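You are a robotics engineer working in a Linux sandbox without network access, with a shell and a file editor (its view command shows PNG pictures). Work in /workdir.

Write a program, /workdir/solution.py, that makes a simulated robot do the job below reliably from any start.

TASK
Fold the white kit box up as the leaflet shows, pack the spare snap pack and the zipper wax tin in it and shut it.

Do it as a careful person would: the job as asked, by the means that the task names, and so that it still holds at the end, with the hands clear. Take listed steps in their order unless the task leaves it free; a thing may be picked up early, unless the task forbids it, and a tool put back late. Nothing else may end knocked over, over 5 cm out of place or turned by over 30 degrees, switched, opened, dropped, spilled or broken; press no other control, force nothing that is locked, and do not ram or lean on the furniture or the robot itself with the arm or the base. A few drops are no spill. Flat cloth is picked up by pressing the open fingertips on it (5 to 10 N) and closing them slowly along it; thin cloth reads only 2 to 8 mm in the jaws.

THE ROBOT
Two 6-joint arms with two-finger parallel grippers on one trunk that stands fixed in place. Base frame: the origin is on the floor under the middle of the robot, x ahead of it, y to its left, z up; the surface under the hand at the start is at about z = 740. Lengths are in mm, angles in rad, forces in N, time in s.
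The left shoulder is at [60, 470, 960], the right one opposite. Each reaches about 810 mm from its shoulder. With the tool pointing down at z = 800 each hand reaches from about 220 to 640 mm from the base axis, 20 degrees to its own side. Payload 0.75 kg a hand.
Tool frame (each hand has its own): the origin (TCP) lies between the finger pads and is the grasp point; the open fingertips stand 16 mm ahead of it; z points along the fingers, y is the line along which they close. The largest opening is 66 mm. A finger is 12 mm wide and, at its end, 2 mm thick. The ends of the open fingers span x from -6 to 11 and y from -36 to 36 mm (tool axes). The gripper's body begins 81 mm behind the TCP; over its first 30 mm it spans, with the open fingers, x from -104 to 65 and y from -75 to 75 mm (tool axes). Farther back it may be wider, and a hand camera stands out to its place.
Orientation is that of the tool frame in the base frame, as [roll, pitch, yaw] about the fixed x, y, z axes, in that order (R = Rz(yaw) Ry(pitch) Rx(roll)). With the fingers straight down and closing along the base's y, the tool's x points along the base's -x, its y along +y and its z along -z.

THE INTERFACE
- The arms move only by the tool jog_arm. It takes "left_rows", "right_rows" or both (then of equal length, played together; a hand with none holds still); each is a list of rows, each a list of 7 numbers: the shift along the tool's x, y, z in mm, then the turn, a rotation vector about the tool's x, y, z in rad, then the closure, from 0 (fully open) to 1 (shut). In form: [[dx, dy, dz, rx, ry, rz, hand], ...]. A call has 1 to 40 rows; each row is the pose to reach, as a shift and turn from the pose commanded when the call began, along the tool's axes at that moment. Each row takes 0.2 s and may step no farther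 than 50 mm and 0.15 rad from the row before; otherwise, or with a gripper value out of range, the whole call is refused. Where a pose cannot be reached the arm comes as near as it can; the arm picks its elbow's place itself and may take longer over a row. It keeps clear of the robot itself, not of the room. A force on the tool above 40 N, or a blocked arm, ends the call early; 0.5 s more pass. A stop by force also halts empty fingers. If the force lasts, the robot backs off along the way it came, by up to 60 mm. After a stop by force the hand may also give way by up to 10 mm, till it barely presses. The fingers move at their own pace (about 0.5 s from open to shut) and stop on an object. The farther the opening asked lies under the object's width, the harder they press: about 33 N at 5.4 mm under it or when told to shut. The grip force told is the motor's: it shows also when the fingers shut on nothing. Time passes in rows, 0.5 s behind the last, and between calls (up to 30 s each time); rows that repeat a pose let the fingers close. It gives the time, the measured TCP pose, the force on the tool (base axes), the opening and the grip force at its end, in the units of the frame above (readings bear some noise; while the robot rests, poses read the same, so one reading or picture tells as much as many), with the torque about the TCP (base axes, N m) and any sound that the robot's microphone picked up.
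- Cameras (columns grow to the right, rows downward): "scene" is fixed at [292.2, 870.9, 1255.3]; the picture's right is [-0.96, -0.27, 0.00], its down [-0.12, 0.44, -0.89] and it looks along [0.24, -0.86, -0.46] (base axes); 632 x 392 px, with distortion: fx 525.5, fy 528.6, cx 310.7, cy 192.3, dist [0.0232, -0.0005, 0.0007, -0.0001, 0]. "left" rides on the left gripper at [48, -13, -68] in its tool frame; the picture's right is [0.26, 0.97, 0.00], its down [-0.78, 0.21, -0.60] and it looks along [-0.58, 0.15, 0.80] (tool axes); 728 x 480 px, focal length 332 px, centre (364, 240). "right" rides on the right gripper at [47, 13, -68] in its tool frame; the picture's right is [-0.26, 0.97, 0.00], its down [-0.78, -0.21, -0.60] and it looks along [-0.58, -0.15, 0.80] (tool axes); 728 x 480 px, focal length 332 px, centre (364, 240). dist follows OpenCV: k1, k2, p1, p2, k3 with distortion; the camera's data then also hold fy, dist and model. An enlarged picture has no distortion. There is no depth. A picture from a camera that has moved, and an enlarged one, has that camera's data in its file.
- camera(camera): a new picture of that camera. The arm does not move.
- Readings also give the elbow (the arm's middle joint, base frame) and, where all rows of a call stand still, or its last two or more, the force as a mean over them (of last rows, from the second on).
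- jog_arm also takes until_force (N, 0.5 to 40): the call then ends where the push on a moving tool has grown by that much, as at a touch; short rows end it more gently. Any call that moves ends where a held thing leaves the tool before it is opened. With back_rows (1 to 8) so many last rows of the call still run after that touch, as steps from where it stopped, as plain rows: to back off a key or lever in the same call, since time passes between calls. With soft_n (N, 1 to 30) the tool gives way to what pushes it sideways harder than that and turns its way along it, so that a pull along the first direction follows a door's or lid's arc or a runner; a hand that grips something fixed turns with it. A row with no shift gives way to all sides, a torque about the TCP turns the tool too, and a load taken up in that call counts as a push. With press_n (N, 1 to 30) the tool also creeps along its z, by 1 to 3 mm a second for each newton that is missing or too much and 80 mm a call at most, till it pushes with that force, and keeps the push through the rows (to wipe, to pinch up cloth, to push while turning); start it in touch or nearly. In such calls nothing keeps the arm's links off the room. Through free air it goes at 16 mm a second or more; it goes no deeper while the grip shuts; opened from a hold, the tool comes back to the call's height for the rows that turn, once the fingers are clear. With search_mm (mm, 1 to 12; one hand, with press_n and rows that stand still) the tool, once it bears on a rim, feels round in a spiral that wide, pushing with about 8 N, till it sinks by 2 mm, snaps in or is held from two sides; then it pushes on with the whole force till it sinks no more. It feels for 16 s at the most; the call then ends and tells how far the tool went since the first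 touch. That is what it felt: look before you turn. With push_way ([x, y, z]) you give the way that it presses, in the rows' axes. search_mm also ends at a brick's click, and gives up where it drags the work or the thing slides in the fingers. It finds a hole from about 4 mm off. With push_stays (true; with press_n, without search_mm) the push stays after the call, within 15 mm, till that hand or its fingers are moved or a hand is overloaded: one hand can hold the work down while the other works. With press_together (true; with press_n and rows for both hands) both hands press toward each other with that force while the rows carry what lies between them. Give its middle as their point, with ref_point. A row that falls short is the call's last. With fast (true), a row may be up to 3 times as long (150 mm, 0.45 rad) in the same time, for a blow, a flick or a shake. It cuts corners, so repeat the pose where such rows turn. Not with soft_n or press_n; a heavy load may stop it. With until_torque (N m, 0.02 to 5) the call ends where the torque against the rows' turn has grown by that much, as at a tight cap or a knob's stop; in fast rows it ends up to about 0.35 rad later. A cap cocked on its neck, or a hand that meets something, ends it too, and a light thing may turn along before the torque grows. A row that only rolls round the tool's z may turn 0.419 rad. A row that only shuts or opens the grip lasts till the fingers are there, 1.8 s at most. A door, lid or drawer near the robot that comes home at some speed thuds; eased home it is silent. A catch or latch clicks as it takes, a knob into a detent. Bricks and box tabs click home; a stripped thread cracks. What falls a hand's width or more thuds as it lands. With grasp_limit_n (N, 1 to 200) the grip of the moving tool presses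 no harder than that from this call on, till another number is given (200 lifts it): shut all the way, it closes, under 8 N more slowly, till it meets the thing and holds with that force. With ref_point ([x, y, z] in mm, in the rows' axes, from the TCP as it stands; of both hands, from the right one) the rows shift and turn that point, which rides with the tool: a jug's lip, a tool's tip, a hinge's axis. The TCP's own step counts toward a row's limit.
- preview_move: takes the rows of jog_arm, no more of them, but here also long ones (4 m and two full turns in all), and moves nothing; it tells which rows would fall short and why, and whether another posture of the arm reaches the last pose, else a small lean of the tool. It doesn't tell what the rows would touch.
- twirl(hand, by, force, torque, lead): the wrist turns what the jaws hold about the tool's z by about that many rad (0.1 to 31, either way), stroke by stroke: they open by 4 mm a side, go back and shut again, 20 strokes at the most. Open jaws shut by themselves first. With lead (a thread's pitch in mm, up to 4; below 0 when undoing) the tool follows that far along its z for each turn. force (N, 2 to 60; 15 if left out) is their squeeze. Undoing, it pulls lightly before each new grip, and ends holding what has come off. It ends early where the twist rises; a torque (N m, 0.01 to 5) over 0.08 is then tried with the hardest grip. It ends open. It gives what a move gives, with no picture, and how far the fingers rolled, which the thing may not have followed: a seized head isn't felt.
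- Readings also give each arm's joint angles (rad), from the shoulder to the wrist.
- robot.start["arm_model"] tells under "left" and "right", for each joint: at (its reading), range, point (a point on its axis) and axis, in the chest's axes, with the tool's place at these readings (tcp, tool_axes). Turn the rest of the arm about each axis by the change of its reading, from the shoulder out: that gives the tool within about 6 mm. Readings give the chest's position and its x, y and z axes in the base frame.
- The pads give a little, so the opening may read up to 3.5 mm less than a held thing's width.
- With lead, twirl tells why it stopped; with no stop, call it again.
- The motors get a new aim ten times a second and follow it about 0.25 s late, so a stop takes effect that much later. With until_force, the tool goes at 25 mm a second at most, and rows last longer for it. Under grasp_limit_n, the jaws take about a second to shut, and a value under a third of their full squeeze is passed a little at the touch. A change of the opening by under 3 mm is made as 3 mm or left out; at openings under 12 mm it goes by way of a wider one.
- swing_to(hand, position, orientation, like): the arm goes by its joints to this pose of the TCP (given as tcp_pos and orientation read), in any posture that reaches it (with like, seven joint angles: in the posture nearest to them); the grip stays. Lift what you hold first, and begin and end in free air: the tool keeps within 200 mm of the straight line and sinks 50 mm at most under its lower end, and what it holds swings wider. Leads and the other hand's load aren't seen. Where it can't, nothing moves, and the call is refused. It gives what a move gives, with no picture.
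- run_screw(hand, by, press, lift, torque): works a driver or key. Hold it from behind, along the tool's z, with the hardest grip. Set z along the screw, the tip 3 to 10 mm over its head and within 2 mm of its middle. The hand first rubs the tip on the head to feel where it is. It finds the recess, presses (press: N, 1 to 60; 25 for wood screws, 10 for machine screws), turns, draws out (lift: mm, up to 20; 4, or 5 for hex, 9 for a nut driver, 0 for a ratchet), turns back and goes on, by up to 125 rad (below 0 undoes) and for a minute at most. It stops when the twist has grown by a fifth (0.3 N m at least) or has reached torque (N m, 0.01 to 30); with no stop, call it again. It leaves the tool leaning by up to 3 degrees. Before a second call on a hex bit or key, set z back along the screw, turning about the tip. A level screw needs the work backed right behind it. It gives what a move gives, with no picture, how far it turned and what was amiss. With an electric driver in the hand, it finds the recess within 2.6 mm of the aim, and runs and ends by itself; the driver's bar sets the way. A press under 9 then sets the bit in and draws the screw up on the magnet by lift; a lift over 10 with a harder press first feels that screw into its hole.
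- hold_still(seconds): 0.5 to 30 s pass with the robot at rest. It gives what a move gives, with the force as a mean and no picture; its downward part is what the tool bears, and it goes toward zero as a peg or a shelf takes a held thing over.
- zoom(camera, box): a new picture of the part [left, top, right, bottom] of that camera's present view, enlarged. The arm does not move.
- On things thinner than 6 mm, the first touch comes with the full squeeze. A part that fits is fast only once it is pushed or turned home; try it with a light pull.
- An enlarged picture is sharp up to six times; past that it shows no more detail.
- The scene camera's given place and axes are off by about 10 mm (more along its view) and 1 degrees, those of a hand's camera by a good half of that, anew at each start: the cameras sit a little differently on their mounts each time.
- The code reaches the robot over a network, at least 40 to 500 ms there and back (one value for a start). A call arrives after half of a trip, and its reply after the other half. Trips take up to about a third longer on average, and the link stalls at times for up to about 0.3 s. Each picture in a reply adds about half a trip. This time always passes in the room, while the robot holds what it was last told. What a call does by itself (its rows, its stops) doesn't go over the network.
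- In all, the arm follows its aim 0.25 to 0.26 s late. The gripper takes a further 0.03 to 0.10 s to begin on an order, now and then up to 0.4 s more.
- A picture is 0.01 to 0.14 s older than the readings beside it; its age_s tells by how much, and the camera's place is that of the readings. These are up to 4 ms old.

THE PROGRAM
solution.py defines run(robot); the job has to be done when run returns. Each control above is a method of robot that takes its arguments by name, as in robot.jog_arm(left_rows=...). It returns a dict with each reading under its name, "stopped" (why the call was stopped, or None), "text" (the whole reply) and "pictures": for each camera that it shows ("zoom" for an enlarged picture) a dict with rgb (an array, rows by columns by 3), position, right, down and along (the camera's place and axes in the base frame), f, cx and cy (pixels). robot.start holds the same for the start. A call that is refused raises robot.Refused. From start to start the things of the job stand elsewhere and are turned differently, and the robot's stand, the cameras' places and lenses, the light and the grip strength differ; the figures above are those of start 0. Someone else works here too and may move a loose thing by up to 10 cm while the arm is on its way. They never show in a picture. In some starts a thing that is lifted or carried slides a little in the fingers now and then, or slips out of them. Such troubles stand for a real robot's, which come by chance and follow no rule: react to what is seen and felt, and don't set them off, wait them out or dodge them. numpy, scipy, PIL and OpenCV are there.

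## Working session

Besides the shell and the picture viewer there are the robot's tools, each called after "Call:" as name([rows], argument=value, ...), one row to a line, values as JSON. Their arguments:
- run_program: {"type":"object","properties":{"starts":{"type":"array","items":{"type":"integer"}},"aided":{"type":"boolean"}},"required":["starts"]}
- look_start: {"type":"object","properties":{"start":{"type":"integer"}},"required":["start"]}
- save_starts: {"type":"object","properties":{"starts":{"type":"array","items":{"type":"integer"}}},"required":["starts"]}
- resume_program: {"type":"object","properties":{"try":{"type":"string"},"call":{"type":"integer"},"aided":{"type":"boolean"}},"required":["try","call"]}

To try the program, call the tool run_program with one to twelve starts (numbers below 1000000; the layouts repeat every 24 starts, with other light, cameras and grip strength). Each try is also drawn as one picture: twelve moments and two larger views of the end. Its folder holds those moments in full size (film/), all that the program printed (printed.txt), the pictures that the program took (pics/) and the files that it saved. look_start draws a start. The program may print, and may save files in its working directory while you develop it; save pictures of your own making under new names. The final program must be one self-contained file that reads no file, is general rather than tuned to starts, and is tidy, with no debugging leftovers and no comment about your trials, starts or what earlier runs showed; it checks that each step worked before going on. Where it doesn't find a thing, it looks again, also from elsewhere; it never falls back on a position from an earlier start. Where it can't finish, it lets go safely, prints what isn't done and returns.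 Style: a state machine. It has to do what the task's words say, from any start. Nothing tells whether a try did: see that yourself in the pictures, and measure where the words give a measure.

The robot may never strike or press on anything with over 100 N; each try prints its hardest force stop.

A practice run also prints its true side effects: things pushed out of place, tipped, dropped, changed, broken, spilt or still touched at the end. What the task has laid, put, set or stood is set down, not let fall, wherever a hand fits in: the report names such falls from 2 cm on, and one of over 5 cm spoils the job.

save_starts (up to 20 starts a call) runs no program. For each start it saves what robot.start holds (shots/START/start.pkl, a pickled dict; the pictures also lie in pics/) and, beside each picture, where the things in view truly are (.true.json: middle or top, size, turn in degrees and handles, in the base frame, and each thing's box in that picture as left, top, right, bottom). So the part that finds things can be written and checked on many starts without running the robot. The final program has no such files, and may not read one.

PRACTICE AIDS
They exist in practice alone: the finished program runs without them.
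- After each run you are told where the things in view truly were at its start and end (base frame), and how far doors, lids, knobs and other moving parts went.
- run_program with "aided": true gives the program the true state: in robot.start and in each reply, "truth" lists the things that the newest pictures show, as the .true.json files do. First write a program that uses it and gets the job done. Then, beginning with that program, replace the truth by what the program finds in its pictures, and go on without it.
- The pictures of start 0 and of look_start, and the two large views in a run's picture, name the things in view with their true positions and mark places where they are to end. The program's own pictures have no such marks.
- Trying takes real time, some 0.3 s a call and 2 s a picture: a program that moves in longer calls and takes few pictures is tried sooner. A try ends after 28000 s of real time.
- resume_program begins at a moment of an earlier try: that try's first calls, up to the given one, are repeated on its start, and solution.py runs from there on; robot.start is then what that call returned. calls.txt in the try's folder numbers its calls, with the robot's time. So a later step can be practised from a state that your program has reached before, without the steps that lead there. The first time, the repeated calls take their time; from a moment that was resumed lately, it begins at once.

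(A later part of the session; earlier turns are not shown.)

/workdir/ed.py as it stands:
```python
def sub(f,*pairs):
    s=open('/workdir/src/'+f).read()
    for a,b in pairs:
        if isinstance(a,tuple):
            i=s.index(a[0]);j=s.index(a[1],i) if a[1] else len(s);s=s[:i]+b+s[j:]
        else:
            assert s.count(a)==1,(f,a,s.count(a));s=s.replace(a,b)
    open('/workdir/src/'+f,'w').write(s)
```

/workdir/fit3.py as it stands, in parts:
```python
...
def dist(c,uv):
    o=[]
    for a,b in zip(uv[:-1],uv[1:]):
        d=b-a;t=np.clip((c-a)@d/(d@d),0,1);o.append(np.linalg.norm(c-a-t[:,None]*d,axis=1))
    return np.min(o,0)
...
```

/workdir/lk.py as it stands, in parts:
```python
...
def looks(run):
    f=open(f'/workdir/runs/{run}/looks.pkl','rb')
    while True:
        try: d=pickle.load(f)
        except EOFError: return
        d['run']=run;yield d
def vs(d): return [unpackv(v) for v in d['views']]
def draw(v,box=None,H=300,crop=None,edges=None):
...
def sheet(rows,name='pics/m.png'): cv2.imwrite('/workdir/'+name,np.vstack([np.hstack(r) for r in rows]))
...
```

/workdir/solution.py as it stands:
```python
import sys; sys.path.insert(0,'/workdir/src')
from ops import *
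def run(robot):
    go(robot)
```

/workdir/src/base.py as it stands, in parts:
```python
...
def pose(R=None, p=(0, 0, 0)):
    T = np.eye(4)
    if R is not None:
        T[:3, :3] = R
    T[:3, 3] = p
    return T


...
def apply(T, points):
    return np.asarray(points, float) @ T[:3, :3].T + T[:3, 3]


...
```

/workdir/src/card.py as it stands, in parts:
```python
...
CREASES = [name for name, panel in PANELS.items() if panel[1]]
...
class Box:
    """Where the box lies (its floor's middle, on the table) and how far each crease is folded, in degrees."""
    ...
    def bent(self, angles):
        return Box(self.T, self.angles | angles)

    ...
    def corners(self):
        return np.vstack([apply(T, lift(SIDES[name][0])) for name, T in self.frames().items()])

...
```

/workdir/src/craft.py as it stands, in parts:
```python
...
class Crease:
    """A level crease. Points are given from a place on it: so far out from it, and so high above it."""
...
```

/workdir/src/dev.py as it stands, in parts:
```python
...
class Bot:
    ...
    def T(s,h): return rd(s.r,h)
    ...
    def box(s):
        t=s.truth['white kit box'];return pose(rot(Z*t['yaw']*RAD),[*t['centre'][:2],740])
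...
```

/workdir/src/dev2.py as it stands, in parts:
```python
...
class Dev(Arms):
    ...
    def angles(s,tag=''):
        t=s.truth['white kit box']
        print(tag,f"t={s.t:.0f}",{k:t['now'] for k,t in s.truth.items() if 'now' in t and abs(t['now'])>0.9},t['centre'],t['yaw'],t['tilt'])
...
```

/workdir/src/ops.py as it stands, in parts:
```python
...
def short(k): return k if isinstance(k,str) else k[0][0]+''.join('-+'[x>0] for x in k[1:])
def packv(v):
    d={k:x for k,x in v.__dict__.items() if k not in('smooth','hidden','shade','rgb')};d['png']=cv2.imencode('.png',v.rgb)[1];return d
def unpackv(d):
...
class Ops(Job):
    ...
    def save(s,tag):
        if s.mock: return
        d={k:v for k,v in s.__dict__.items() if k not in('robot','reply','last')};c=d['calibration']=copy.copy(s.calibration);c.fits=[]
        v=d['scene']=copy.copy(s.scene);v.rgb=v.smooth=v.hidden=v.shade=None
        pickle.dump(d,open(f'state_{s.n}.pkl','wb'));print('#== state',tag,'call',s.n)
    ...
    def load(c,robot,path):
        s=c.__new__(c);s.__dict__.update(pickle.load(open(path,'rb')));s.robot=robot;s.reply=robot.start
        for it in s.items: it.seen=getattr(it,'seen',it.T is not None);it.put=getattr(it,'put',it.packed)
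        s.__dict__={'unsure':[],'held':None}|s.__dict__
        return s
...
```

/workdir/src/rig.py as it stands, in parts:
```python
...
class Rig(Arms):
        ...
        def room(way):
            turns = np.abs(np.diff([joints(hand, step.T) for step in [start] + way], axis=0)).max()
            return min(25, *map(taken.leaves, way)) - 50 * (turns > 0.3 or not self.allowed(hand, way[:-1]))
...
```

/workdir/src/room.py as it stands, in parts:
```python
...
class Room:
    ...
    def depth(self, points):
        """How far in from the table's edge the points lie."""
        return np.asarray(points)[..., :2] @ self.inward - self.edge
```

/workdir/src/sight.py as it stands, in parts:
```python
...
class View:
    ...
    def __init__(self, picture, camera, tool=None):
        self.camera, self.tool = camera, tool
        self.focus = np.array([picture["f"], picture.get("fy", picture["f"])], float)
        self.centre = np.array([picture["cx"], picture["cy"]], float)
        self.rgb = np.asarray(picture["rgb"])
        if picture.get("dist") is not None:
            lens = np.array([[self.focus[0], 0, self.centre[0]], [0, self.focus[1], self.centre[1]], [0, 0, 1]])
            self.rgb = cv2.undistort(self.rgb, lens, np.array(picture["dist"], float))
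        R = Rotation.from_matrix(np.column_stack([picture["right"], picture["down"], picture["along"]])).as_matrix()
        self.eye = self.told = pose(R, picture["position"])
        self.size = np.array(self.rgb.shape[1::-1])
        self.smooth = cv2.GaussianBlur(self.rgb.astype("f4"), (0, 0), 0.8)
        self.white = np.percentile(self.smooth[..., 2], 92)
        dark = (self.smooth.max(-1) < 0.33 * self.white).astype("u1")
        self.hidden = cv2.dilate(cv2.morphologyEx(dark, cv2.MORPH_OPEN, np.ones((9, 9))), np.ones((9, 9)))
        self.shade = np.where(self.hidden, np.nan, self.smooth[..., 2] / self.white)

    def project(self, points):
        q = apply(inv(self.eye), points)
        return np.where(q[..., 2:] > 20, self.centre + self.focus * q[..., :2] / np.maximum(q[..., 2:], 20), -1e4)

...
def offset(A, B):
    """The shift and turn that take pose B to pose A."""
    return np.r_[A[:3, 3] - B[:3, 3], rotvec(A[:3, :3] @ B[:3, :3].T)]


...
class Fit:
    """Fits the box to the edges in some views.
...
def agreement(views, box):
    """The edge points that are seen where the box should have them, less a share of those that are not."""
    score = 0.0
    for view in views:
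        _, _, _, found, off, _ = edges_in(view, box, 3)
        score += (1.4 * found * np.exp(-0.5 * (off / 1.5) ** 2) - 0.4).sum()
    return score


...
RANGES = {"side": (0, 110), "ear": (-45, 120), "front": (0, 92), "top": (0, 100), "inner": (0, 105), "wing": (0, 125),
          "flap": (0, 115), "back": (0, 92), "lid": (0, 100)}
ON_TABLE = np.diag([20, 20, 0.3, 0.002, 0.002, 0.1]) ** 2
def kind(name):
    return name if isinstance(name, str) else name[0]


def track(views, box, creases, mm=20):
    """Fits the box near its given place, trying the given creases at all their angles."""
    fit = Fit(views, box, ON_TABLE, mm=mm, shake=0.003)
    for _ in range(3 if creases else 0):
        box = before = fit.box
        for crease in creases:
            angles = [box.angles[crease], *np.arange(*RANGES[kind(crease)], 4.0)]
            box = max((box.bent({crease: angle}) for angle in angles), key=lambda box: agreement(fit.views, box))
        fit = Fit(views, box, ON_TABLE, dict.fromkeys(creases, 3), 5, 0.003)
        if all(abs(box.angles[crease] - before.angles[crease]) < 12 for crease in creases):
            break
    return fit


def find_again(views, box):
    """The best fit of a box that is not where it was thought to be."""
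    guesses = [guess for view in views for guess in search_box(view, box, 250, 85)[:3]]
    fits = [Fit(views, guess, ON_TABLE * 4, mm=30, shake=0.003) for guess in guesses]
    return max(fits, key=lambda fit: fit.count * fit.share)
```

View /workdir/pics/m.png

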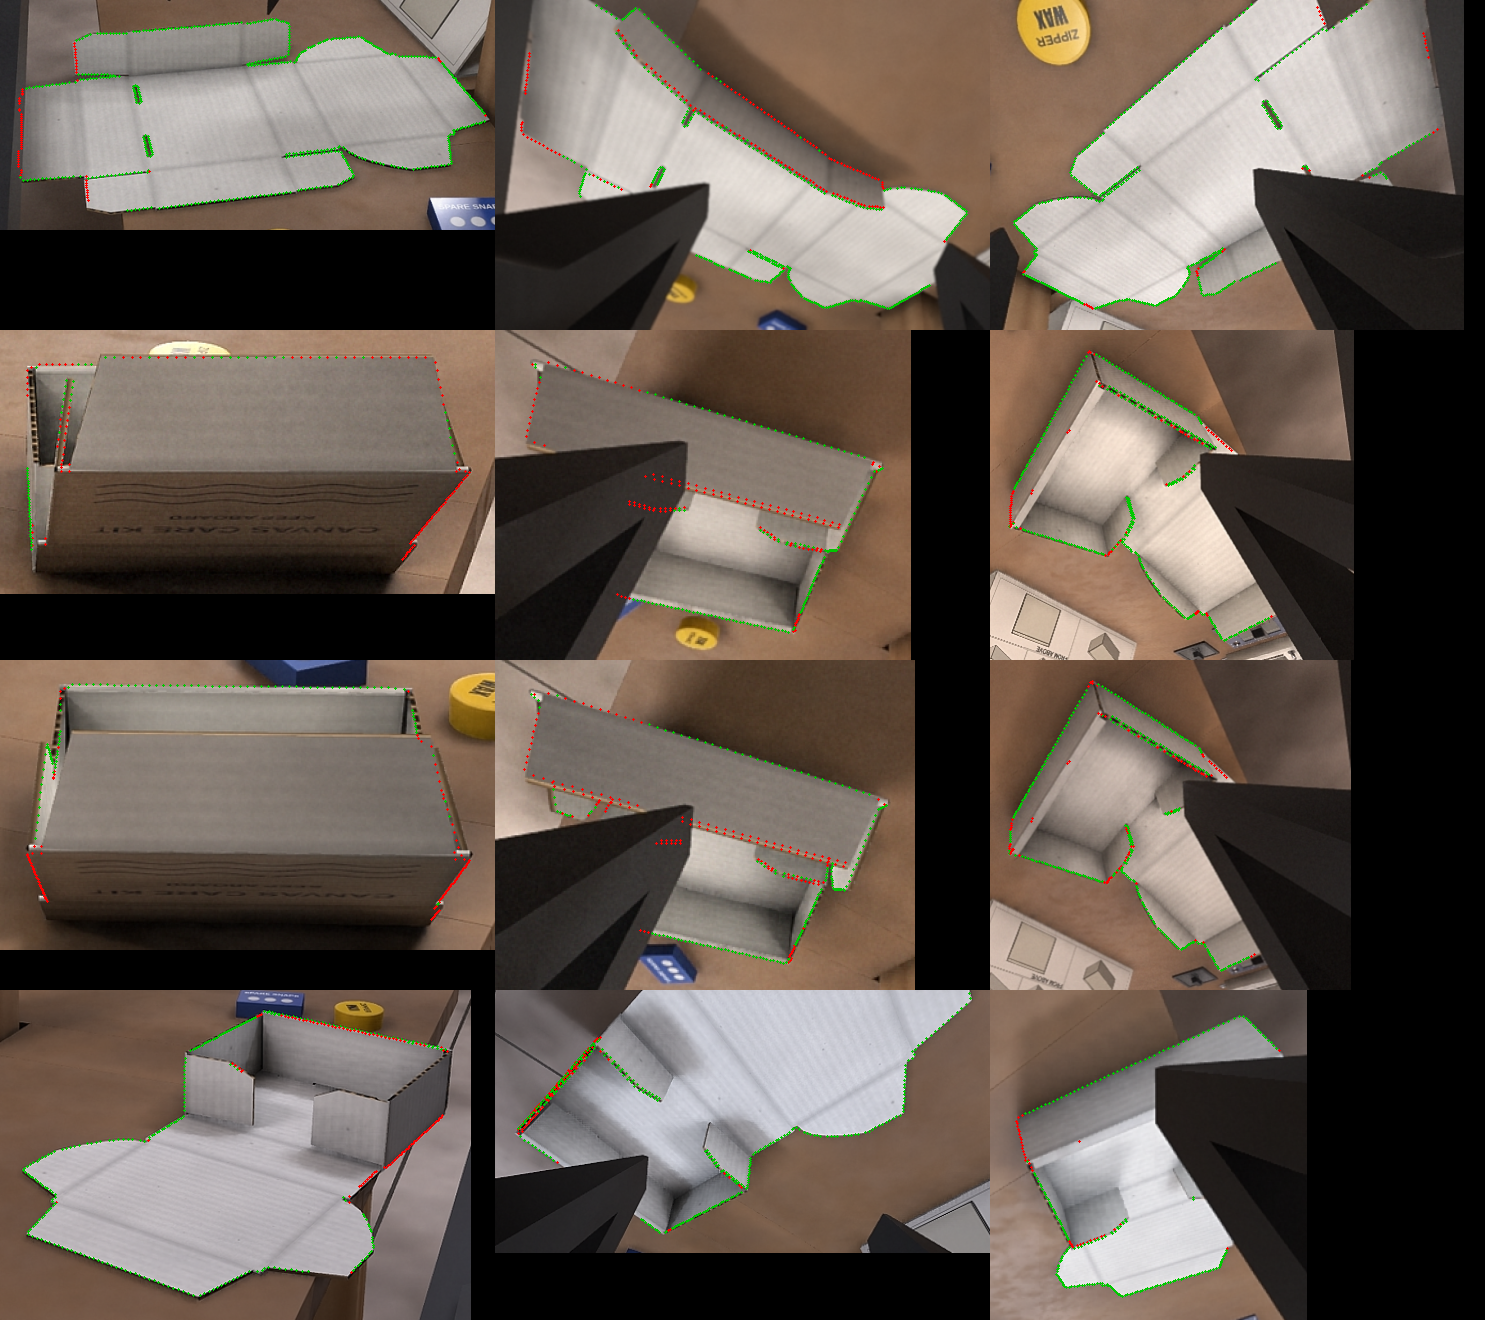

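```bash
cd /workdir && cat > t20.py <<'E'
from lk import *
for run,n0 in (('060_start19',440),('060_start6',435),('060_start20',440),('060_start17',440),('060_start6',330)):
    d=next(d for d in looks(run) if d['n']>=n0);V=vs(d);b=d['before']
    print(run,d['n'],' '.join(f"{short(k)} {b.angles[k]:.0f}/{d['true'][k]:.0f}" for k in CREASES), d['truth'])
    for k in CREASES:
        if abs(b.angles[k]-d['true'][k])>2: print('   ',short(k),round(Fit(V,b.bent({k:d['true'][k]}),ON_TABLE,mm=20,shake=.003).share,2),end='')
    print(' base',Fit(V,b,ON_TABLE,mm=20,shake=.003).share,'all loose',Fit(V,b,ON_TABLE,dict.fromkeys(CREASES,2),mm=20,shake=.003).share)
d=next(d for d in looks('060_start11') if d['creases']);V=vs(d);b=d['before'];f=Fit(V,b,ON_TABLE,mm=20,shake=.003)
print(d['creases'],b.angles['side',-1],f.share)
for a in range(20,110,4): print(a,[round(agreement([v],f.box.bent({('side',-1):a}))) for v in f.views],end='; ')
E
python t20.py
```

```text
060_start19 458 front 88/90 top 85/91 inner 95/88 back 52/39 lid 0/-0 flap 62/57 s- 84/90 e-- 92/90 e-+ 94/93 w- 97/97 s+ 86/90 e+- 93/90 e++ 94/93 w+ 98/98 {'name': 'white kit box', 'centre': [391.0, -72.0, 742.0], 'size': [173.0, 133.0, 3.0], 'yaw': 21.0, 'tilt': 0, 'foot_top_z': [740.0, 743.0]}
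    top 0.26    inner 0.26    back 0.43    flap 0.26    s- 0.34    e-- 0.26    s+ 0.34    e+- 0.26 base 0.25925925925925924 all loose 0.3645833333333333
060_start6 452 front 88/90 top 85/83 inner 95/96 back 52/39 lid 0/-0 flap 63/56 s- 85/89 e-- 95/90 e-+ 95/95 w- 101/101 s+ 85/90 e+- 93/90 e++ 93/93 w+ 92/93 {'name': 'white kit box', 'centre': [391.0, -66.0, 742.0], 'size': [173.0, 133.0, 3.0], 'yaw': 21.0, 'tilt': 0, 'foot_top_z': [740.0, 743.0]}
    back 0.43    flap 0.22    s- 0.29    e-- 0.23    s+ 0.3    e+- 0.23 base 0.22853535353535354 all loose 0.2827763496143959
060_start20 454 front 90/90 top 85/87 inner 95/92 back 52/39 lid 0/-0 flap 58/53 s- 87/90 e-- 94/90 e-+ 93/93 w- 97/97 s+ 85/89 e+- 95/90 e++ 94/93 w+ 96/96 {'name': 'white kit box', 'centre': [437.0, -70.0, 742.0], 'size': [173.0, 133.0, 3.0], 'yaw': 21.0, 'tilt': 0, 'foot_top_z': [740.0, 743.0]}
    inner 0.25    back 0.45    flap 0.28    s- 0.34    e-- 0.25    s+ 0.32    e+- 0.25 base 0.2546916890080429 all loose 0.4283837056504599
060_start17 452 front 89/90 top 85/82 inner 95/97 back 52/39 lid 0/-0 flap 63/59 s- 84/89 e-- 94/90 e-+ 94/93 w- 96/94 s+ 85/89 e+- 94/90 e++ 94/93 w+ 98/99 {'name': 'white kit box', 'centre': [438.0, -61.0, 742.0], 'size': [173.0, 133.0, 3.0], 'yaw': 22.0, 'tilt': 0, 'foot_top_z': [740.0, 743.0]}
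    top 0.24    back 0.51    flap 0.25    s- 0.34    e-- 0.24    s+ 0.32    e+- 0.24 base 0.24327628361858192 all loose 0.3284671532846715
060_start6 331 front 88/90 top 85/83 inner 95/96 back 0/-0 lid 0/-0 flap 0/0 s- 85/89 e-- 95/90 e-+ 95/95 w- 0/0 s+ 85/90 e+- 93/90 e++ 93/93 w+ 0/0 {'name': 'white kit box', 'centre': [440.0, -2.0, 742.0], 'size': [173.0, 133.0, 3.0], 'yaw': 90.0, 'tilt': 0, 'foot_top_z': [740.0, 743.0]}
    s- 0.55    e-- 0.47    s+ 0.58    e+- 0.47 base 0.4582043343653251 all loose 0.7583465818759937
[('side', -1), ('ear', -1, -1), ('ear', -1, 1)] 88.2 0.747985347985348
20 [331, 170, 323]; 24 [333, 171, 327]; 28 [344, 171, 319]; 32 [382, 169, 311]; 36 [401, 170, 307]; 40 [385, 170, 308]; 44 [364, 170, 308]; 48 [355, 172, 309]; 52 [351, 175, 310]; 56 [334, 176, 311]; 60 [334, 134, 311]; 64 [334, 142, 311]; 68 [335, 144, 311]; 72 [337, 148, 312]; 76 [343, 155, 312]; 80 [355, 156, 317]; 84 [371, 168, 322]; 88 [358, 194, 305]; 92 [316, 150, 288]; 96 [290, 146, 279]; 100 [289, 144, 276]; 104 [288, 144, 274]; 108 [287, 147, 272]; 
```

```bash
cd /workdir && ls runs/060_start9 | head -40; sed -n '/rolling the front wall 1/,/locking the tabs 3/p' runs/060_start9/log.txt | cut -c1-260; echo; sed -n '/rolling the front wall 1/,/wing/p' runs/060_start7/log.txt | cut -c1-260; python - <<'E'
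import sys;sys.path.insert(0,'src')
from ops import *
import glob
for f in ('runs/060_start9/state_316.pkl','runs/060_start7/state_328.pkl'):
    d=pickle.load(open(f,'rb'));print(d['clicks'],[ (k,v) for k,v in d['truth'].items() if k in('inner wall','wall top','white kit box') or 'tab' in k])
print(list(d['truth']))
E
```

```text
calls.txt
film
film.png
log.txt
looks.pkl
pics
printed.txt
solution.py
state_126.pkl
state_150.pkl
state_178.pkl
state_205.pkl
state_233.pkl
state_273.pkl
state_302.pkl
state_316.pkl
state_330.pkl
state_355.pkl
state_36.pkl
state_368.pkl
state_380.pkl
state_407.pkl
state_421.pkl
state_82.pkl
#-- rolling the front wall 1 call 273
  holder left [-11.  30.] pitch 42
    confirm 408 0.75 [-0.4  0.3 -0.1]
    probe front=90 top=74 inner=96 e++=95 tilt 0 true-est [0.8 3.4 0.7] gap 14.8 F [ -7.4 -13.    3.4] err None
    probe front=90 top=80 inner=101 e++=95 tilt 0 true-est [0.8 4.4 0.7] gap 8.6 F [ -7.8 -17.8   7.4] err None
look #302 t=626 front=90 top=79 inner=100 e++=95 est: front=86 top=75 inner=56 fit 0.69 moved [-0.3  7.  -1. ] tilt 0 true-est [3.  1.4 1.7]
    items [5. 6.] None
#== state lock call 302
#-- locking the tabs 1 call 302
  holder left [  3. -62.] pitch 90
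    confirm 496 0.59 [0.8 0.7 0.3]
look #316 t=652 front=90 top=90 inner=89 e++=95 est: front=87 top=74 inner=56 fit 0.69 moved [-0.3  0.2 -0. ] tilt 0 true-est [3.3 1.2 1.7]
    items [5. 3.] None
#== state lock call 316
#-- locking the tabs 2 call 316
  holder left [  2. -62.] pitch 90
    confirm 495 0.56 [2.2 0.  0.5]
look #330 t=673 front=90 top=91 inner=89 e++=95 est: front=87 top=75 inner=55 fit 0.68 moved [-0.   0.5 -0. ] tilt 0 true-est [3.3 0.8 1.8]
    items [ 6. -1.] None
#== state roll call 330
#-- rolling the front wall 2 call 330
  holder left [12. 40.] pitch 42
    confirm 440 0.54 [ 3.4 -1.3  0.8]
    probe front=90 top=90 inner=90 e++=95 tilt 0 true-est [3.3 2.8 0.8] gap 8.4 F [-3.9 -8.5  3. ] err None
look #355 t=725 front=90 top=89 inner=90 e++=95 est: front=88 top=80 inner=95 fit 0.70 moved [-0.5  1.8 -0.3] tilt 0 true-est [3.8 0.9 1. ]
    items [8. 0.] [2. 5.]
#== state lock call 355
#-- locking the tabs 3 call 355

#-- rolling the front wall 1 call 291
  holder left [-12.  40.] pitch 42
    confirm 455 0.65 [-0.9  0.9 -0.1]
    probe front=90 top=77 inner=104 tilt 0 true-est [5.4 4.  0.6] gap 8.5 F [ -5.7 -17.7  10.9] err None
look #316 t=709 front=90 top=78 inner=101 est: front=88 top=62 inner=59 fit 0.52 moved [ 0.1  3.4 -0.1] tilt 0 true-est [5.3 1.6 0.6]
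    items [9. 6.] [8. 2.]
#== state lock call 316
#-- locking the tabs 1 call 316
  holder left [  2. -63.] pitch 90
    confirm 564 0.45 [-1.3  0.4 -0. ]
  ! 321 ['heard: click, click']
look #328 t=733 front=90 top=89 inner=91 est: front=88 top=62 inner=59 fit 0.51 moved [-0.1  0.3  0. ] tilt 0 true-est [5.5 1.3 0.6]
    items [9. 3.] [8. 2.]
#== state wings call 328
0 [('white kit box', {'name': 'white kit box', 'centre': [320.0, 30.0, 742.0], 'size': [173.0, 133.0, 3.0], 'yaw': -12.0, 'tilt': 0, 'foot_top_z': [740.0, 743.0]}), ('inner wall', {'name': 'white kit box inner wall', 'centre': [307.0, -28.0, 769.0], 'handles': [[307.0, -28.0, 750.0]], 'moves': 'turns', 'axis': [-0.98, 0.21, 0.0], 'pivot': [307.0, -29.0, 797.0], 'now': 89.3, 'shut_open': [90.0, 0.0]}), ('wall top', {'name': 'white kit box wall top', 'centre': [306.0, -32.0, 797.0], 'moves': 'turns', 'axis': [-0.98, 0.21, 0.0], 'pivot': [306.0, -36.0, 796.0], 'now': 90.0, 'shut_open': [90.0, 0.0]})]
2 [('white kit box', {'name': 'white kit box', 'centre': [316.0, 26.0, 742.0], 'size': [173.0, 133.0, 3.0], 'yaw': -8.0, 'tilt': 0, 'foot_top_z': [740.0, 743.0]}), ('inner wall', {'name': 'white kit box inner wall', 'centre': [307.0, -33.0, 770.0], 'handles': [[308.0, -32.0, 750.0]], 'moves': 'turns', 'axis': [-0.99, 0.14, 0.0], 'pivot': [307.0, -33.0, 797.0], 'now': 90.7, 'shut_open': [90.0, 0.0]}), ('wall top', {'name': 'white kit box wall top', 'centre': [307.0, -37.0, 797.0], 'moves': 'turns', 'axis': [-0.99, 0.14, 0.0], 'pivot': [306.0, -40.0, 796.0], 'now': 88.6, 'shut_open': [90.0, 0.0]})]
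['white kit box', 'spare snap pack', 'inside', 'zipper wax tin', 'back wall', 'left back ear', 'left lid wing', 'lid', 'left side', 'lid flap', 'right lid wing', 'right back ear', 'right side', 'left front ear', 'front wall', 'inner wall', 'wall top', 'right front ear', 'kit box leaflet']
```

```bash
cd /workdir && grep -n -i "click\|heard" runs/060_start9/calls.txt runs/060_start9/printed.txt | head; sed -n '290,312p' runs/060_start9/calls.txt | cut -c1-200; cat runs/060_start9/printed.txt | cut -c1-400 | head -40; sed -n 1,30p src/dev.py | grep -n -A6 "def extra"; grep -h "^  !" runs/05[89]*/log.txt runs/05[89]*/printed.txt runs/060*/log.txt 2>/dev/null | cut -c8-110 | sed 's/^[0-9 ]*//' | sort | uniq -c | sort -rn | head
```

```text
290 609.8 s jog_arm
291 610.0 s camera
292 611.3 s jog_arm
293 612.7 s jog_arm
294 614.7 s jog_arm
295 615.6 s jog_arm
296 620.5 s jog_arm
297 621.8 s jog_arm
298 626.0 s jog_arm
299 626.3 s camera
300 626.7 s zoom
301 627.1 s camera
302 627.5 s camera
303 635.7 s jog_arm
304 639.5 s jog_arm
305 639.8 s zoom
306 641.0 s jog_arm
307 642.0 s jog_arm
308 642.9 s jog_arm
309 644.9 s jog_arm
310 646.8 s jog_arm
311 647.8 s jog_arm
312 651.5 s jog_arm
     15 ['right hand out of reach, approached as far as the arm can: row 1 (row 1: the arm would meet the othe
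     11 ['heard: click, click']
      6 ['left hand out of reach, approached as far as the arm can: row 1 (row 1: the arm would meet the other
      5 ['left hand out of reach, approached as far as the arm can: row 2 (row 2: the arm would meet the other
      3 ['left hand out of reach, approached as far as the arm can: row 3 (row 3: the arm would meet the other
      2 ['right hand out of reach, approached as far as the arm can: row 2 (row 2: the arm would meet the othe
      2 ['left hand out of reach, approached as far as the arm can: row 6 (row 6: the arm would meet the other
      2 ['left hand out of reach, approached as far as the arm can: row 4 (row 4: joint 6 at its end (1 is at 
      2 ['left hand out of reach, approached as far as the arm can: row 3 (row 3: joint 6 at its end (1 is at 
      1 ['right hand out of reach, approached as far as the arm can: row 6 (row 6: the arm would meet the othe
```

```bash
cd /workdir && for n in 6 17 20; do echo == $n; sed -n '/lowering the lid 1/,/getting on/p' runs/060_start$n/log.txt | cut -c1-230; done; sed -n '/lowering the lid 1/,$p' runs/059_start5/log.txt runs/059_start5/printed.txt 2>/dev/null| cut -c1-230; cat > t19.py <<'E'
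from lk import *
def truebox(d):
    A=d['box'].angles|d['true'];return Box(d['box'].T,A)
rows=[]
for run,n0 in (('060_start6',825),('060_start17',520),('060_start20',540)):
    d=next(d for d in looks(run) if d['n']>=n0);V=vs(d);b=truebox(d)
    f=Fit(V,b,ON_TABLE,mm=20,shake=.003);print(run,d['n'],f.share,f.count,[round(v.white) for v in V])
    rows.append([draw(v,f.box,H=330,crop=f.box.corners() if k==0 else None) for k,v in enumerate(f.views)])
sheet(rows)
E
python t19.py
```

```text
== 6
#-- lowering the lid 1 call 814
    confirm 192 0.28 [-2.1  1.4 -0.1]
    probe front=90 top=83 inner=96 back=90 lid=58 flap=56 w-=101 e-+=95 w+=93 tilt 0 true-est [ 1.9 -4.2 -0.1] gap 0.0 F [-5.3  6.9  4. ] err [-1.8 -0.3 -0.4]
#== state tuck call 824
#-- tucking the flap in 1 call 824
    probe front=90 top=83 inner=96 back=90 lid=60 flap=104 w-=101 e-+=95 w+=93 tilt 0 true-est [ 1.9 -4.2 -0.1] gap 0.0 F [-3.3 -6.7  2.3] err [ 2.6 -1.5 -1. ]
    probe front=90 top=83 inner=96 back=87 lid=80 flap=103 w-=101 w+=93 tilt 0 true-est [ 1.9 -4.2 -0.1] gap 0.0 F [-6.9  7.8  4.5] err [-2.8  0.8 -1.7]
look #834 t=1469 front=90 top=83 inner=96 back=87 lid=80 flap=95 w-=101 w+=93 est: flap=112 fit 0.24 moved [0. 0. 0.] tilt 0 true-est [ 1.9 -4.2 -0.1]
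In state tuck: the box has slid away.
#-- getting on in state tuck 1 call 834
== 17
#-- lowering the lid 1 call 506
    confirm 134 0.37 [-1.   2.4  0.2]
    probe front=90 top=82 inner=97 back=90 lid=54 flap=59 w-=94 w+=99 tilt 0 true-est [-4.1 -1.4  1.7] gap 0.0 F [-4.6  6.1  4.6] err [-2.1 -2.   4.5]
#== state tuck call 518
#-- tucking the flap in 1 call 518
    probe front=90 top=82 inner=97 back=90 lid=55 flap=97 w-=94 w+=99 tilt 0 true-est [-3.1 -1.4  2.7] gap 0.0 F [ -9.1 -11.    4.3] err [ 5.5 -4.  -2.8]
    probe front=90 top=82 inner=97 back=87 lid=73 flap=102 w-=94 w+=99 tilt 0 true-est [-0.1 -4.4  2.7] gap 0.0 F [-5.   6.9  8. ] err [ 1.  -3.1 11.2]
look #530 t=1023 front=90 top=82 inner=97 back=86 lid=76 flap=95 w-=94 w+=99 est: flap=15 fit 0.36 moved [0. 0. 0.] tilt 0 true-est [-0.1 -4.4  2.7]
In state tuck: the box has slid away.
#-- getting on in state tuck 1 call 530
== 20
#-- lowering the lid 1 call 524
    confirm 186 0.46 [-0.4 -0.2 -0.1]
    probe front=90 top=87 inner=92 back=90 lid=55 flap=53 w-=97 w+=96 tilt 0 true-est [-1.3 -0.6 -0.1] gap 0.0 F [-6.4  8.   3.4] err [2.2 0.  4. ]
#== state tuck call 536
#-- tucking the flap in 1 call 536
    probe front=90 top=87 inner=92 back=90 lid=56 flap=96 w-=97 w+=96 tilt 0 true-est [-0.3 -0.6 -0.1] gap 0.0 F [-0.6 -3.6  0.1] err [ 3.3 -5.5 -1.5]
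    probe front=90 top=87 inner=92 back=91 lid=63 flap=104 w-=97 e-+=98 w+=96 e++=98 tilt 0 true-est [ 2.7 -3.6 -0.1] gap 0.0 F [-6.  10.7  8.5] err [ 5.3 -1.3 11.7]
look #548 t=1018 front=90 top=87 inner=92 back=89 lid=72 flap=58 w-=97 e-+=95 w+=96 est: flap=-1 fit 0.26 moved [0. 0. 0.] tilt 0 true-est [ 2.7 -3.6 -0.1]
In state tuck: the box has slid away.
#-- getting on in state tuck 1 call 548
#-- lowering the lid 1 call 476
    probe front=90 top=89 inner=90 back=84 lid=4 flap=58 w-=98 w+=96 tilt 0 true-est [-4.5 -0.6 -0.3] gap 0.0 F [-3.3  5.8  2. ] err [ 0.7  2.2 -0.8]
    probe front=90 top=89 inner=90 back=90 lid=27 flap=58 w-=98 w+=96 tilt 0 true-est [-4.5 -0.6 -0.3] gap 0.0 F [-4.3  6.1  4.6] err [1.1 1.6 2.4]
    probe front=90 top=89 inner=90 back=90 lid=56 flap=58 w-=98 w+=96 tilt 0 true-est [-4.5 -0.6 -0.3] gap 0.0 F [-4.5  7.9  3.4] err [1.3 0.7 3.2]
#== state tuck call 491
#-- tucking the flap in 1 call 491
look #495 t=901 front=90 top=89 inner=90 back=90 lid=56 flap=58 w-=98 w+=96 fit 0.63 moved [-1.1  0.8 -0. ] tilt 0 true-est [-3.4 -1.4 -0.3] items None None
    probe front=90 top=89 inner=90 back=90 lid=57 flap=96 w-=98 w+=96 tilt 0 true-est [-3.4 -1.4 -0.3] gap 0.0 F [ -8.  -11.7   2.2] err [ 1.3 -7.2 -3.8]
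    probe front=90 top=89 inner=90 back=88 lid=76 flap=98 w-=98 w+=96 tilt 0 true-est [-3.4 -0.4  0.7] gap 0.0 F [-3.8  6.8  4.2] err [1.1 1.5 1.6]
look #506 t=912 front=90 top=89 inner=90 back=88 lid=76 flap=97 w-=98 w+=96 fit 0.70 moved [-0.3  0.9  0.7] tilt 0 true-est [-3.2 -1.3 -0. ] items None None
#== state shut call 506
    probe front=90 top=89 inner=90 back=88 lid=89 flap=90 w-=98 w+=96 tilt 0 true-est [-3.2 -1.3 -0. ] gap 0.0 F [-3.5  5.7  5.9] err [1.2 0.1 3.4]
    probe front=90 top=89 inner=90 back=88 lid=94 flap=86 w-=97 w+=96 tilt 0 true-est [-4.2 -0.3 -0. ] gap 0.0 F [-3.2  4.7  4.8] err None
look #521 t=936 front=90 top=89 inner=90 back=88 lid=95 flap=85 w-=97 w+=96 fit 0.71 moved [ 0.4  0.1 -0.1] tilt 0 true-est [-4.6 -0.4  0.1] items None None
END done
060_start6 834 0.5136054421768708 151 [163, 172, 137]
060_start17 530 0.5668789808917197 178 [144, 158, 192]
060_start20 548 0.600609756097561 197 [169, 199, 161]
```

View /workdir/pics/m.png

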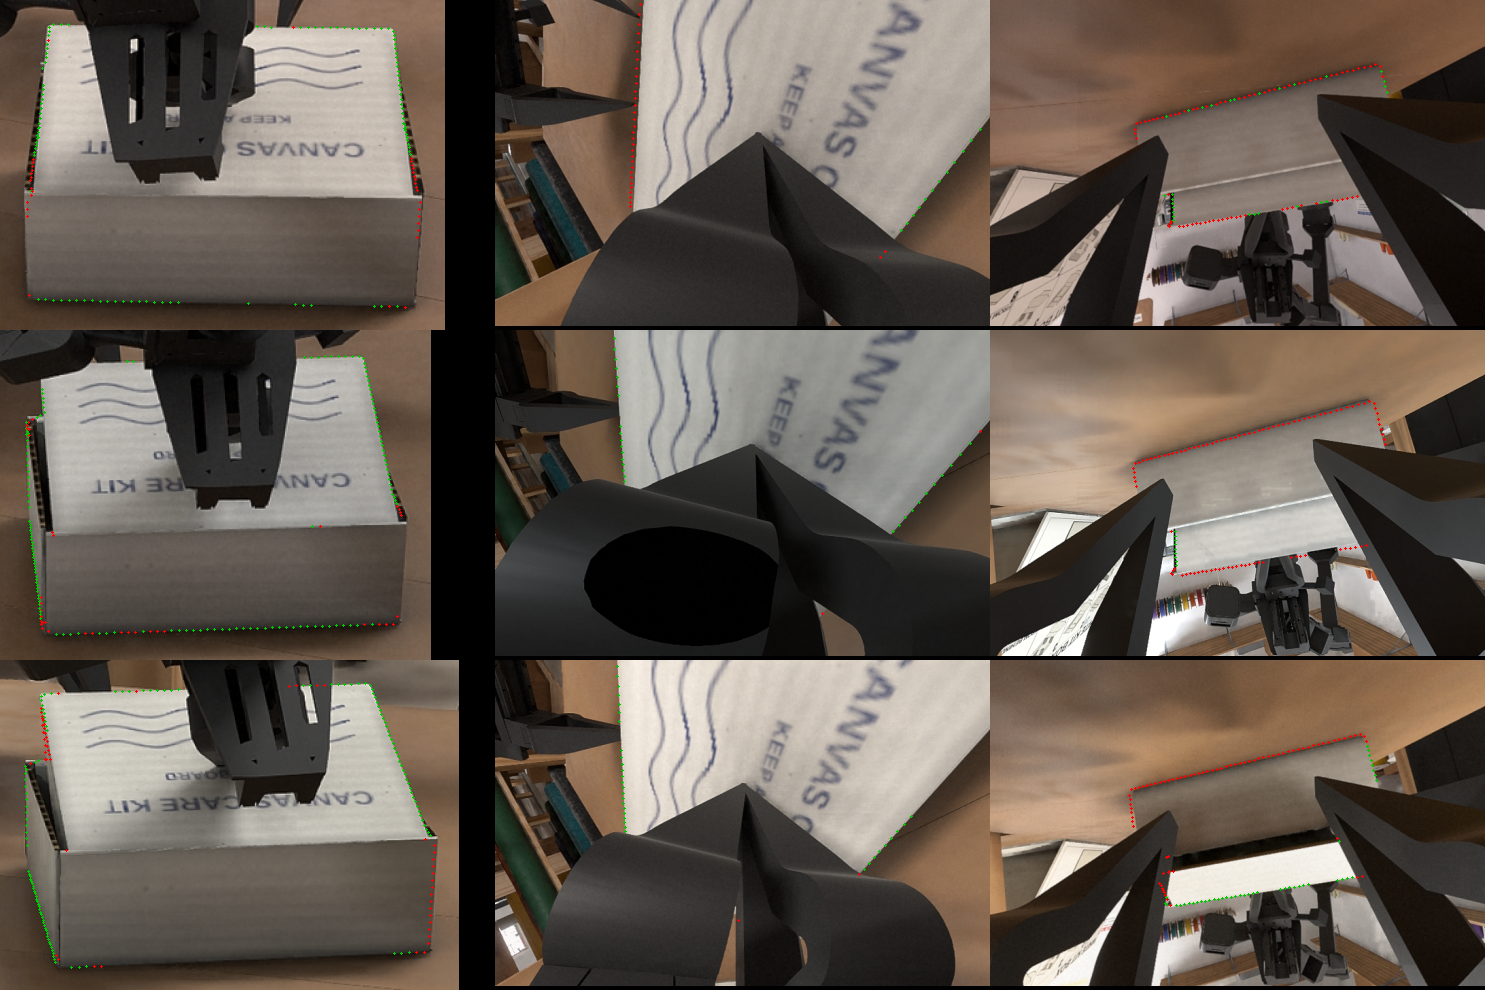

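```bash
cd /workdir && for f in runs/058*/printed.txt runs/059*/printed.txt runs/060*/log.txt; do awk -v f=$f '/^#--/{s=$0} /out of reach, appr/{print f, s, substr($0,1,150)}' $f; done | cut -c1-260 | sed 's/out of reach, approached as far as the arm can//' | awk '{k=$1 $3 $4 $5 $6 $7} k!=p{print} {p=k}' | head -30; cat > t21.py <<'E'
from lk import *
for run in sorted(glob.glob('/workdir/runs/058*')+glob.glob('/workdir/runs/060*')):
    st=sorted(glob.glob(run+'/state_*.pkl'))[0];room=pickle.load(open(st,'rb'))['room'];run=run.split('/')[-1]
    print(run,[(short(d['creases'][0]),round(room.depth(d['before'].T[:3,3])),round(d['before'].yaw),round(-(room.depth((c:=Crease(d['before'],d['creases'][0])).at(49,0))+22)/(room.inward@c.along[:2])),round(d['true'][d['creases'][0]])) for d in looks(run) if d['creases'] and kind(d['creases'][0])=='side'][:2])
E
python t21.py
```

```text
runs/058_start0/printed.txt #-- tucking the flap in 2 call 493   ! 499 ['right hand : row 14 (row 14: the arm would meet the other arm; short by 11.0 mm and 0.087 rad)
runs/058_start0/printed.txt #-- tucking the flap in 3 call 521   ! 527 ['right hand : row 1 (row 1: the arm would meet the other arm; short by 24.0 mm and 0.087 rad)']
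runs/058_start0/printed.txt #-- tucking the flap in 4 call 550   ! 556 ['right hand : row 6 (row 6: the arm would meet the other arm; short by 12.0 mm and 0.087 rad)']
runs/058_start0/printed.txt #-- tucking the flap in 5 call 578   ! 584 ['right hand : row 1 (row 1: the arm would meet the other arm; short by 10.0 mm and 0.07 rad)']
058_start0 [('s-', 102, -61, -65, 87), ('s+', 53, -91, -74, 84)]
058_start1 [('s-', 38, -89, -61, 88), ('s+', 37, -90, -57, 87)]
058_start15 [('s-', 93, -58, -51, 90), ('s+', 52, -90, -75, 84)]
058_start2 [('s-', 57, -87, -70, 83), ('s+', 66, -96, -75, 92)]
058_start3 [('s-', 119, -53, -75, 86), ('s+', 51, -89, -73, 86)]
058_start5 [('s-', 71, -76, -62, 90), ('s+', 54, -89, -76, 86)]
060_start11 [('s-', 78, -79, -76, 86), ('s-', 90, -89, -110, 91)]
060_start16 [('s-', 59, -94, -91, 2), ('s-', 60, -95, -95, 2)]
060_start17 [('s-', 73, -78, -67, 88), ('s+', 56, -91, -77, 84)]
060_start19 [('s-', 66, -83, -73, 89), ('s+', 54, -90, -77, 88)]
060_start20 [('s-', 75, -69, -51, 86), ('s+', 54, -90, -77, 87)]
060_start6 [('s-', 57, -84, -65, 85), ('s+', 68, -93, -82, 91)]
060_start7 [('s-', 71, -81, -71, 88), ('s+', 54, -91, -75, 90)]
060_start9 [('s-', 88, -68, -63, 88), ('s+', 51, -91, -72, 85)]
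```

```bash
cd /workdir && cat > ds.py <<'E'
from lk import *
def dataset(runs=None):
    L=[]
    for r in runs or sorted(x.split('/')[-2] for x in glob.glob('/workdir/runs/0[56]*/looks.pkl')):
        prev=None
        for d in looks(r):
            key=(tuple(round(v/4) for v in d['true'].values()),tuple(np.round(np.array(d['truth']['centre'])/3)) if d['truth'] else 0)
            if key!=prev and d['truth'] and d['truth']['tilt']<3 and 'views' in d: L.append(d)
            prev=key
    return L
def truebox(d):
    t=d['truth'];b=d['box'];yaw=b.yaw+(t['yaw']-b.yaw+90)%180-90
    if math.dist(t['centre'][:2],b.T[:2,3])>12 or abs(yaw-b.yaw)>4: return Box.at(*t['centre'][:2],yaw,b.angles|d['true'])
    return Box(b.T,b.angles|d['true'])
E
cat > t22.py <<'E'
from ds import *
import multiprocessing as mp
def reshade(v,k):
    B,R=v.smooth[...,2],v.smooth[...,0];m=B>=v.white;g=np.median(B[m]/R[m])
    v.shade=np.where(v.hidden,np.nan,(B-k*g*R)/(v.white*(1-k)))
KS=(0,.3,.5,.65)
def one(d):
    V=vs(d);b=truebox(d);out=[]
    for k in KS:
        for v in V: reshade(v,k)
        f=Fit(V,b,ON_TABLE,mm=10,shake=.003)
        w=Fit(V,Box(b.T@pose(rot(Z*.3),[40,35,0]),b.angles),ON_TABLE*.01,mm=6,shake=.003)
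        out+=[f.share,w.share]
    return [b.angles['inner']>80,b.angles['back']>20,b.angles['lid']>20]+out
if __name__=='__main__':
    L=dataset();print(len(L));L=L[::2]
    with mp.Pool(2) as p: R=np.array(p.map(one,L))
    np.set_printoptions(precision=2)
    for name,m in (('early',R[:,0]==0),('rolled',(R[:,0]==1)&(R[:,1]==0)),('back',(R[:,1]==1)&(R[:,2]==0)),('lid',R[:,2]==1)):
        print(name,m.sum(),'mean',R[m,3:].mean(0),'min',R[m,3::2].min(0),'max false',R[m,4::2].max(0))
E
time python t22.py
```

```text
275
early 79 mean [0.85 0.04 0.86 0.04 0.88 0.04 0.9  0.05] min [0.73 0.77 0.8  0.83] max false [0.06 0.06 0.07 0.07]
rolled 40 mean [0.8  0.03 0.83 0.03 0.85 0.04 0.86 0.04] min [0.74 0.75 0.76 0.76] max false [0.05 0.06 0.06 0.06]
back 14 mean [0.41 0.05 0.42 0.05 0.44 0.05 0.45 0.06] min [0. 0. 0. 0.] max false [0.43 0.36 0.36 0.4 ]
lid 5 mean [0.67 0.03 0.73 0.03 0.8  0.03 0.82 0.03] min [0.57 0.6  0.71 0.74] max false [0.06 0.06 0.06 0.06]
real	2m8.540s
user	4m4.129s
sys	0m0.858s
```

```bash
cd /workdir && cp -r src keep/src_060 && cat > e.py <<'E'
from ed import sub
sub('sight.py',
('''        self.shade = np.where(self.hidden, np.nan, self.smooth[..., 2] / self.white)
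''','''        red, _, blue = self.smooth.transpose(2, 0, 1)
        self.pallor = (blue - 0.6 * red * np.median((blue / (red + 1))[blue >= self.white])) / (0.4 * self.white)
        self.shade = np.where(self.hidden, np.nan, self.pallor)
'''),
(('def track(views','def find_again'),'''def track(views, guesses, creases):
    """Fits the box near the best of the guesses. The given creases may be at any angle, the others have hardly changed."""
    def fit(box, mm):
        loose = {crease: 1.5 for crease, angle in box.angles.items() if angle and crease not in ("top", "inner")}
        found = Fit(views, box, ON_TABLE, loose | dict.fromkeys(creases, 6), mm, 0.003)
        return agreement(found.views, found.box), found
    score, best = max((fit(box, 20) for box in guesses), key=lambda option: option[0])
    for crease in creases * min(2, len(creases)):
        angles = np.arange(*RANGES[kind(crease)], 3.0)
        others = [best.box.bent({crease: angle}) for angle in angles if abs(angle - best.box.angles[crease]) > 8]
        rough, other = max(((agreement(best.views, box), box) for box in others), key=lambda option: option[0])
        if rough > score - 15:
            more, found = fit(other, 6)
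            if more > score + 20:
                score, best = more, found
    return best


'''),
('score += (1.4 * found * np.exp(-0.5 * (off / 1.5) ** 2) - 0.4).sum()','score += (1.6 * found * np.exp(-0.5 * (off / 1.5) ** 2) - 0.6).sum()'),
)
E
python e.py; sed -i "s/'smooth','hidden','shade','rgb'/'smooth','hidden','shade','rgb','pallor'/; s/v.rgb=v.smooth=v.hidden=v.shade=None/v.rgb=v.smooth=v.hidden=v.shade=v.pallor=None/" src/ops.py
cat > t23.py <<'E'
from ds import *
import multiprocessing as mp
REST={'side':87.5,'front':45,'wing':97,'flap':60,'back':40,'ear':92}
def one(a):
    d,mode=a
    V=vs(d);t=truebox(d);cr=list(d['creases']);A=dict(t.angles)
    if A['inner']>80: A|={'top':85,'inner':95}
    if cr and kind(cr[0])=='side': s=cr[0][1];cr=[cr[0],('ear',s,1),('ear',s,-1)];A|={cr[0]:87.5,cr[1]:-18,cr[2]:-18}
    elif cr and kind(cr[0])=='ear': A|={cr[0]:92,cr[1]:86}
    elif 'top' in cr or cr==['front'] and A['inner']>80: cr=['front','top','inner'];A['front']=90
    elif 'lid' in cr or cr==['flap'] and A['lid']>20: cr=['back','lid','flap'];A|={'back':88,'lid':93,'flap':87}
    elif cr: A[cr[0]]=REST[kind(cr[0])]
    if mode and cr: A|={c:0 for c in cr if kind(c)==kind(cr[0]) or kind(cr[0])=='side' or c in('top','inner')}
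    b=Box(t.T@pose(rot(Z*.02),[4,-4,0]),A);G=[b]
    if 'lid' in cr: G+=[b.bent({'back':49,'lid':46,'flap':60}),b.bent({'lid':78,'flap':95})]
    t0=time.time();f=track(V,G,cr);e=offset(f.box.T,t.T)[[0,1,5]]/[1,1,RAD]
    bad={c:(round(f.box.angles[c]),round(t.angles[c])) for c in CREASES if abs(f.box.angles[c]-t.angles[c])>(4 if c not in('top','inner') else 16)}
    return f.share,time.time()-t0,f"{d['run'][1:]} {d['n']} {[short(c) for c in cr]} share {f.share:.2f} d {e} "+' '.join(f"{short(c)} {a}/{b}" for c,(a,b) in bad.items()) if bad or f.share<.65 else None
if __name__=='__main__':
    L=[d for d in dataset(sys.argv[2:]) if d['creases'] and not(d['run'].startswith('058') and 'lid' in d['creases'])];print(len(L));S=[]
    with mp.Pool(2) as p:
        for s,t,l in p.imap(one,[(d,int(sys.argv[1])) for d in L]):
            S.append((s,t))
            if l: print(l)
    print(np.mean(S,0).round(2).tolist())
E
time python t23.py 0
```

```text
176multiprocessing.pool.RemoteTraceback: 
"""
Traceback (most recent call last):
  File "/workdir/t23.py", line 9, in one
    elif cr and kind(cr[0])=='ear': A|={cr[0]:92,cr[1]:86}
                                                 ~~^^^
IndexError: list index out of range
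"""

The above exception was the direct cause of the following exception:

Traceback (most recent call last):
  File "/workdir/t23.py", line 22, in <module>
    for s,t,l in p.imap(one,[(d,int(sys.argv[1])) for d in L]):
                 ~~~~~~^^^^^^^^^^^^^^^^^^^^^^^^^^^^^^^^^^^^^^^
IndexError: list index out of range

real	0m11.666s
user	0m19.380s
sys	0m0.853s
```

```bash
cd /workdir && sed -i "s/elif cr and kind(cr\[0\])=='ear': A|=/elif cr and kind(cr[0])=='ear': cr=[cr[0],('side',cr[0][1])];A|=/" t23.py && time python t23.py 0
```

```text
176
59_start5 495 ['back', 'lid', 'flap'] share 0.72 d [ 0.4 -0.4 -0.1] flap 95/58
59_start5 521 ['back', 'lid', 'flap'] share 0.83 d [-0.5  0.2  0.1] flap 72/85
60_start17 530 ['back', 'lid', 'flap'] share 0.83 d [ 3.6 -7.7  1.7] flap 116/95
60_start20 548 ['back', 'lid', 'flap'] share 0.80 d [ 5.  -3.  -0.6] flap 92/58
60_start9 330 ['front', 'top', 'inner'] share 0.81 d [ 3.2 -1.6  0.7] top 63/91
[0.87, 5.22]
real	7m47.562s
user	15m15.264s
sys	0m0.887s
```

```bash
cd /workdir && cat > t24.py <<'E'
from lk import *
np.set_printoptions(precision=2,linewidth=250)
for run,n0 in (('060_start6',825),('060_start17',520),('060_start20',540),('059_start5',500)):
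    d=next(d for d in looks(run) if d['n']>=n0);v=vs(d)[2];b=d['before']
    print(run,'eye',apply(inv(b.T),v.eye[:3,3]))
    u,z=np.meshgrid(np.arange(-20,21,4.),np.arange(10,84,2.));P=apply(b.T,np.stack([u,0*u-68,z],-1));px=v.project(P)
    pr=np.median(map_coordinates(v.pallor,[px[...,1],px[...,0]],order=1),1);print(' '.join(f'{100*x:.0f}' for x in pr))
E
python t24.py
```

```text
060_start6 eye [ -11.03 -223.15   63.85]
54 56 56 58 60 60 60 62 65 63 63 65 66 64 64 66 66 64 63 66 67 61 59 70 80 61 67 69 71 74 74 73 74 75 71 68 72
060_start17 eye [ -10.45 -230.63   59.33]
54 55 57 59 59 60 63 64 64 64 65 66 65 65 69 68 68 70 71 72 69 67 75 122 89 95 101 103 103 104 105 102 103 104 103 101 103
060_start20 eye [ -11.77 -232.16   60.97]
43 42 40 37 34 32 29 27 27 28 24 25 24 23 22 21 20 20 18 15 16 16 11 10 8 -3 -2 -2 -3 -16 92 149 145 147 144 145 143
059_start5 eye [ -13.79 -170.25  128.94]
55 59 60 60 61 62 63 62 63 65 64 64 65 66 65 56 17 17 17 16 16 16 15 15 15 13 14 14 14 13 13 14 13 12 13 12 13
```

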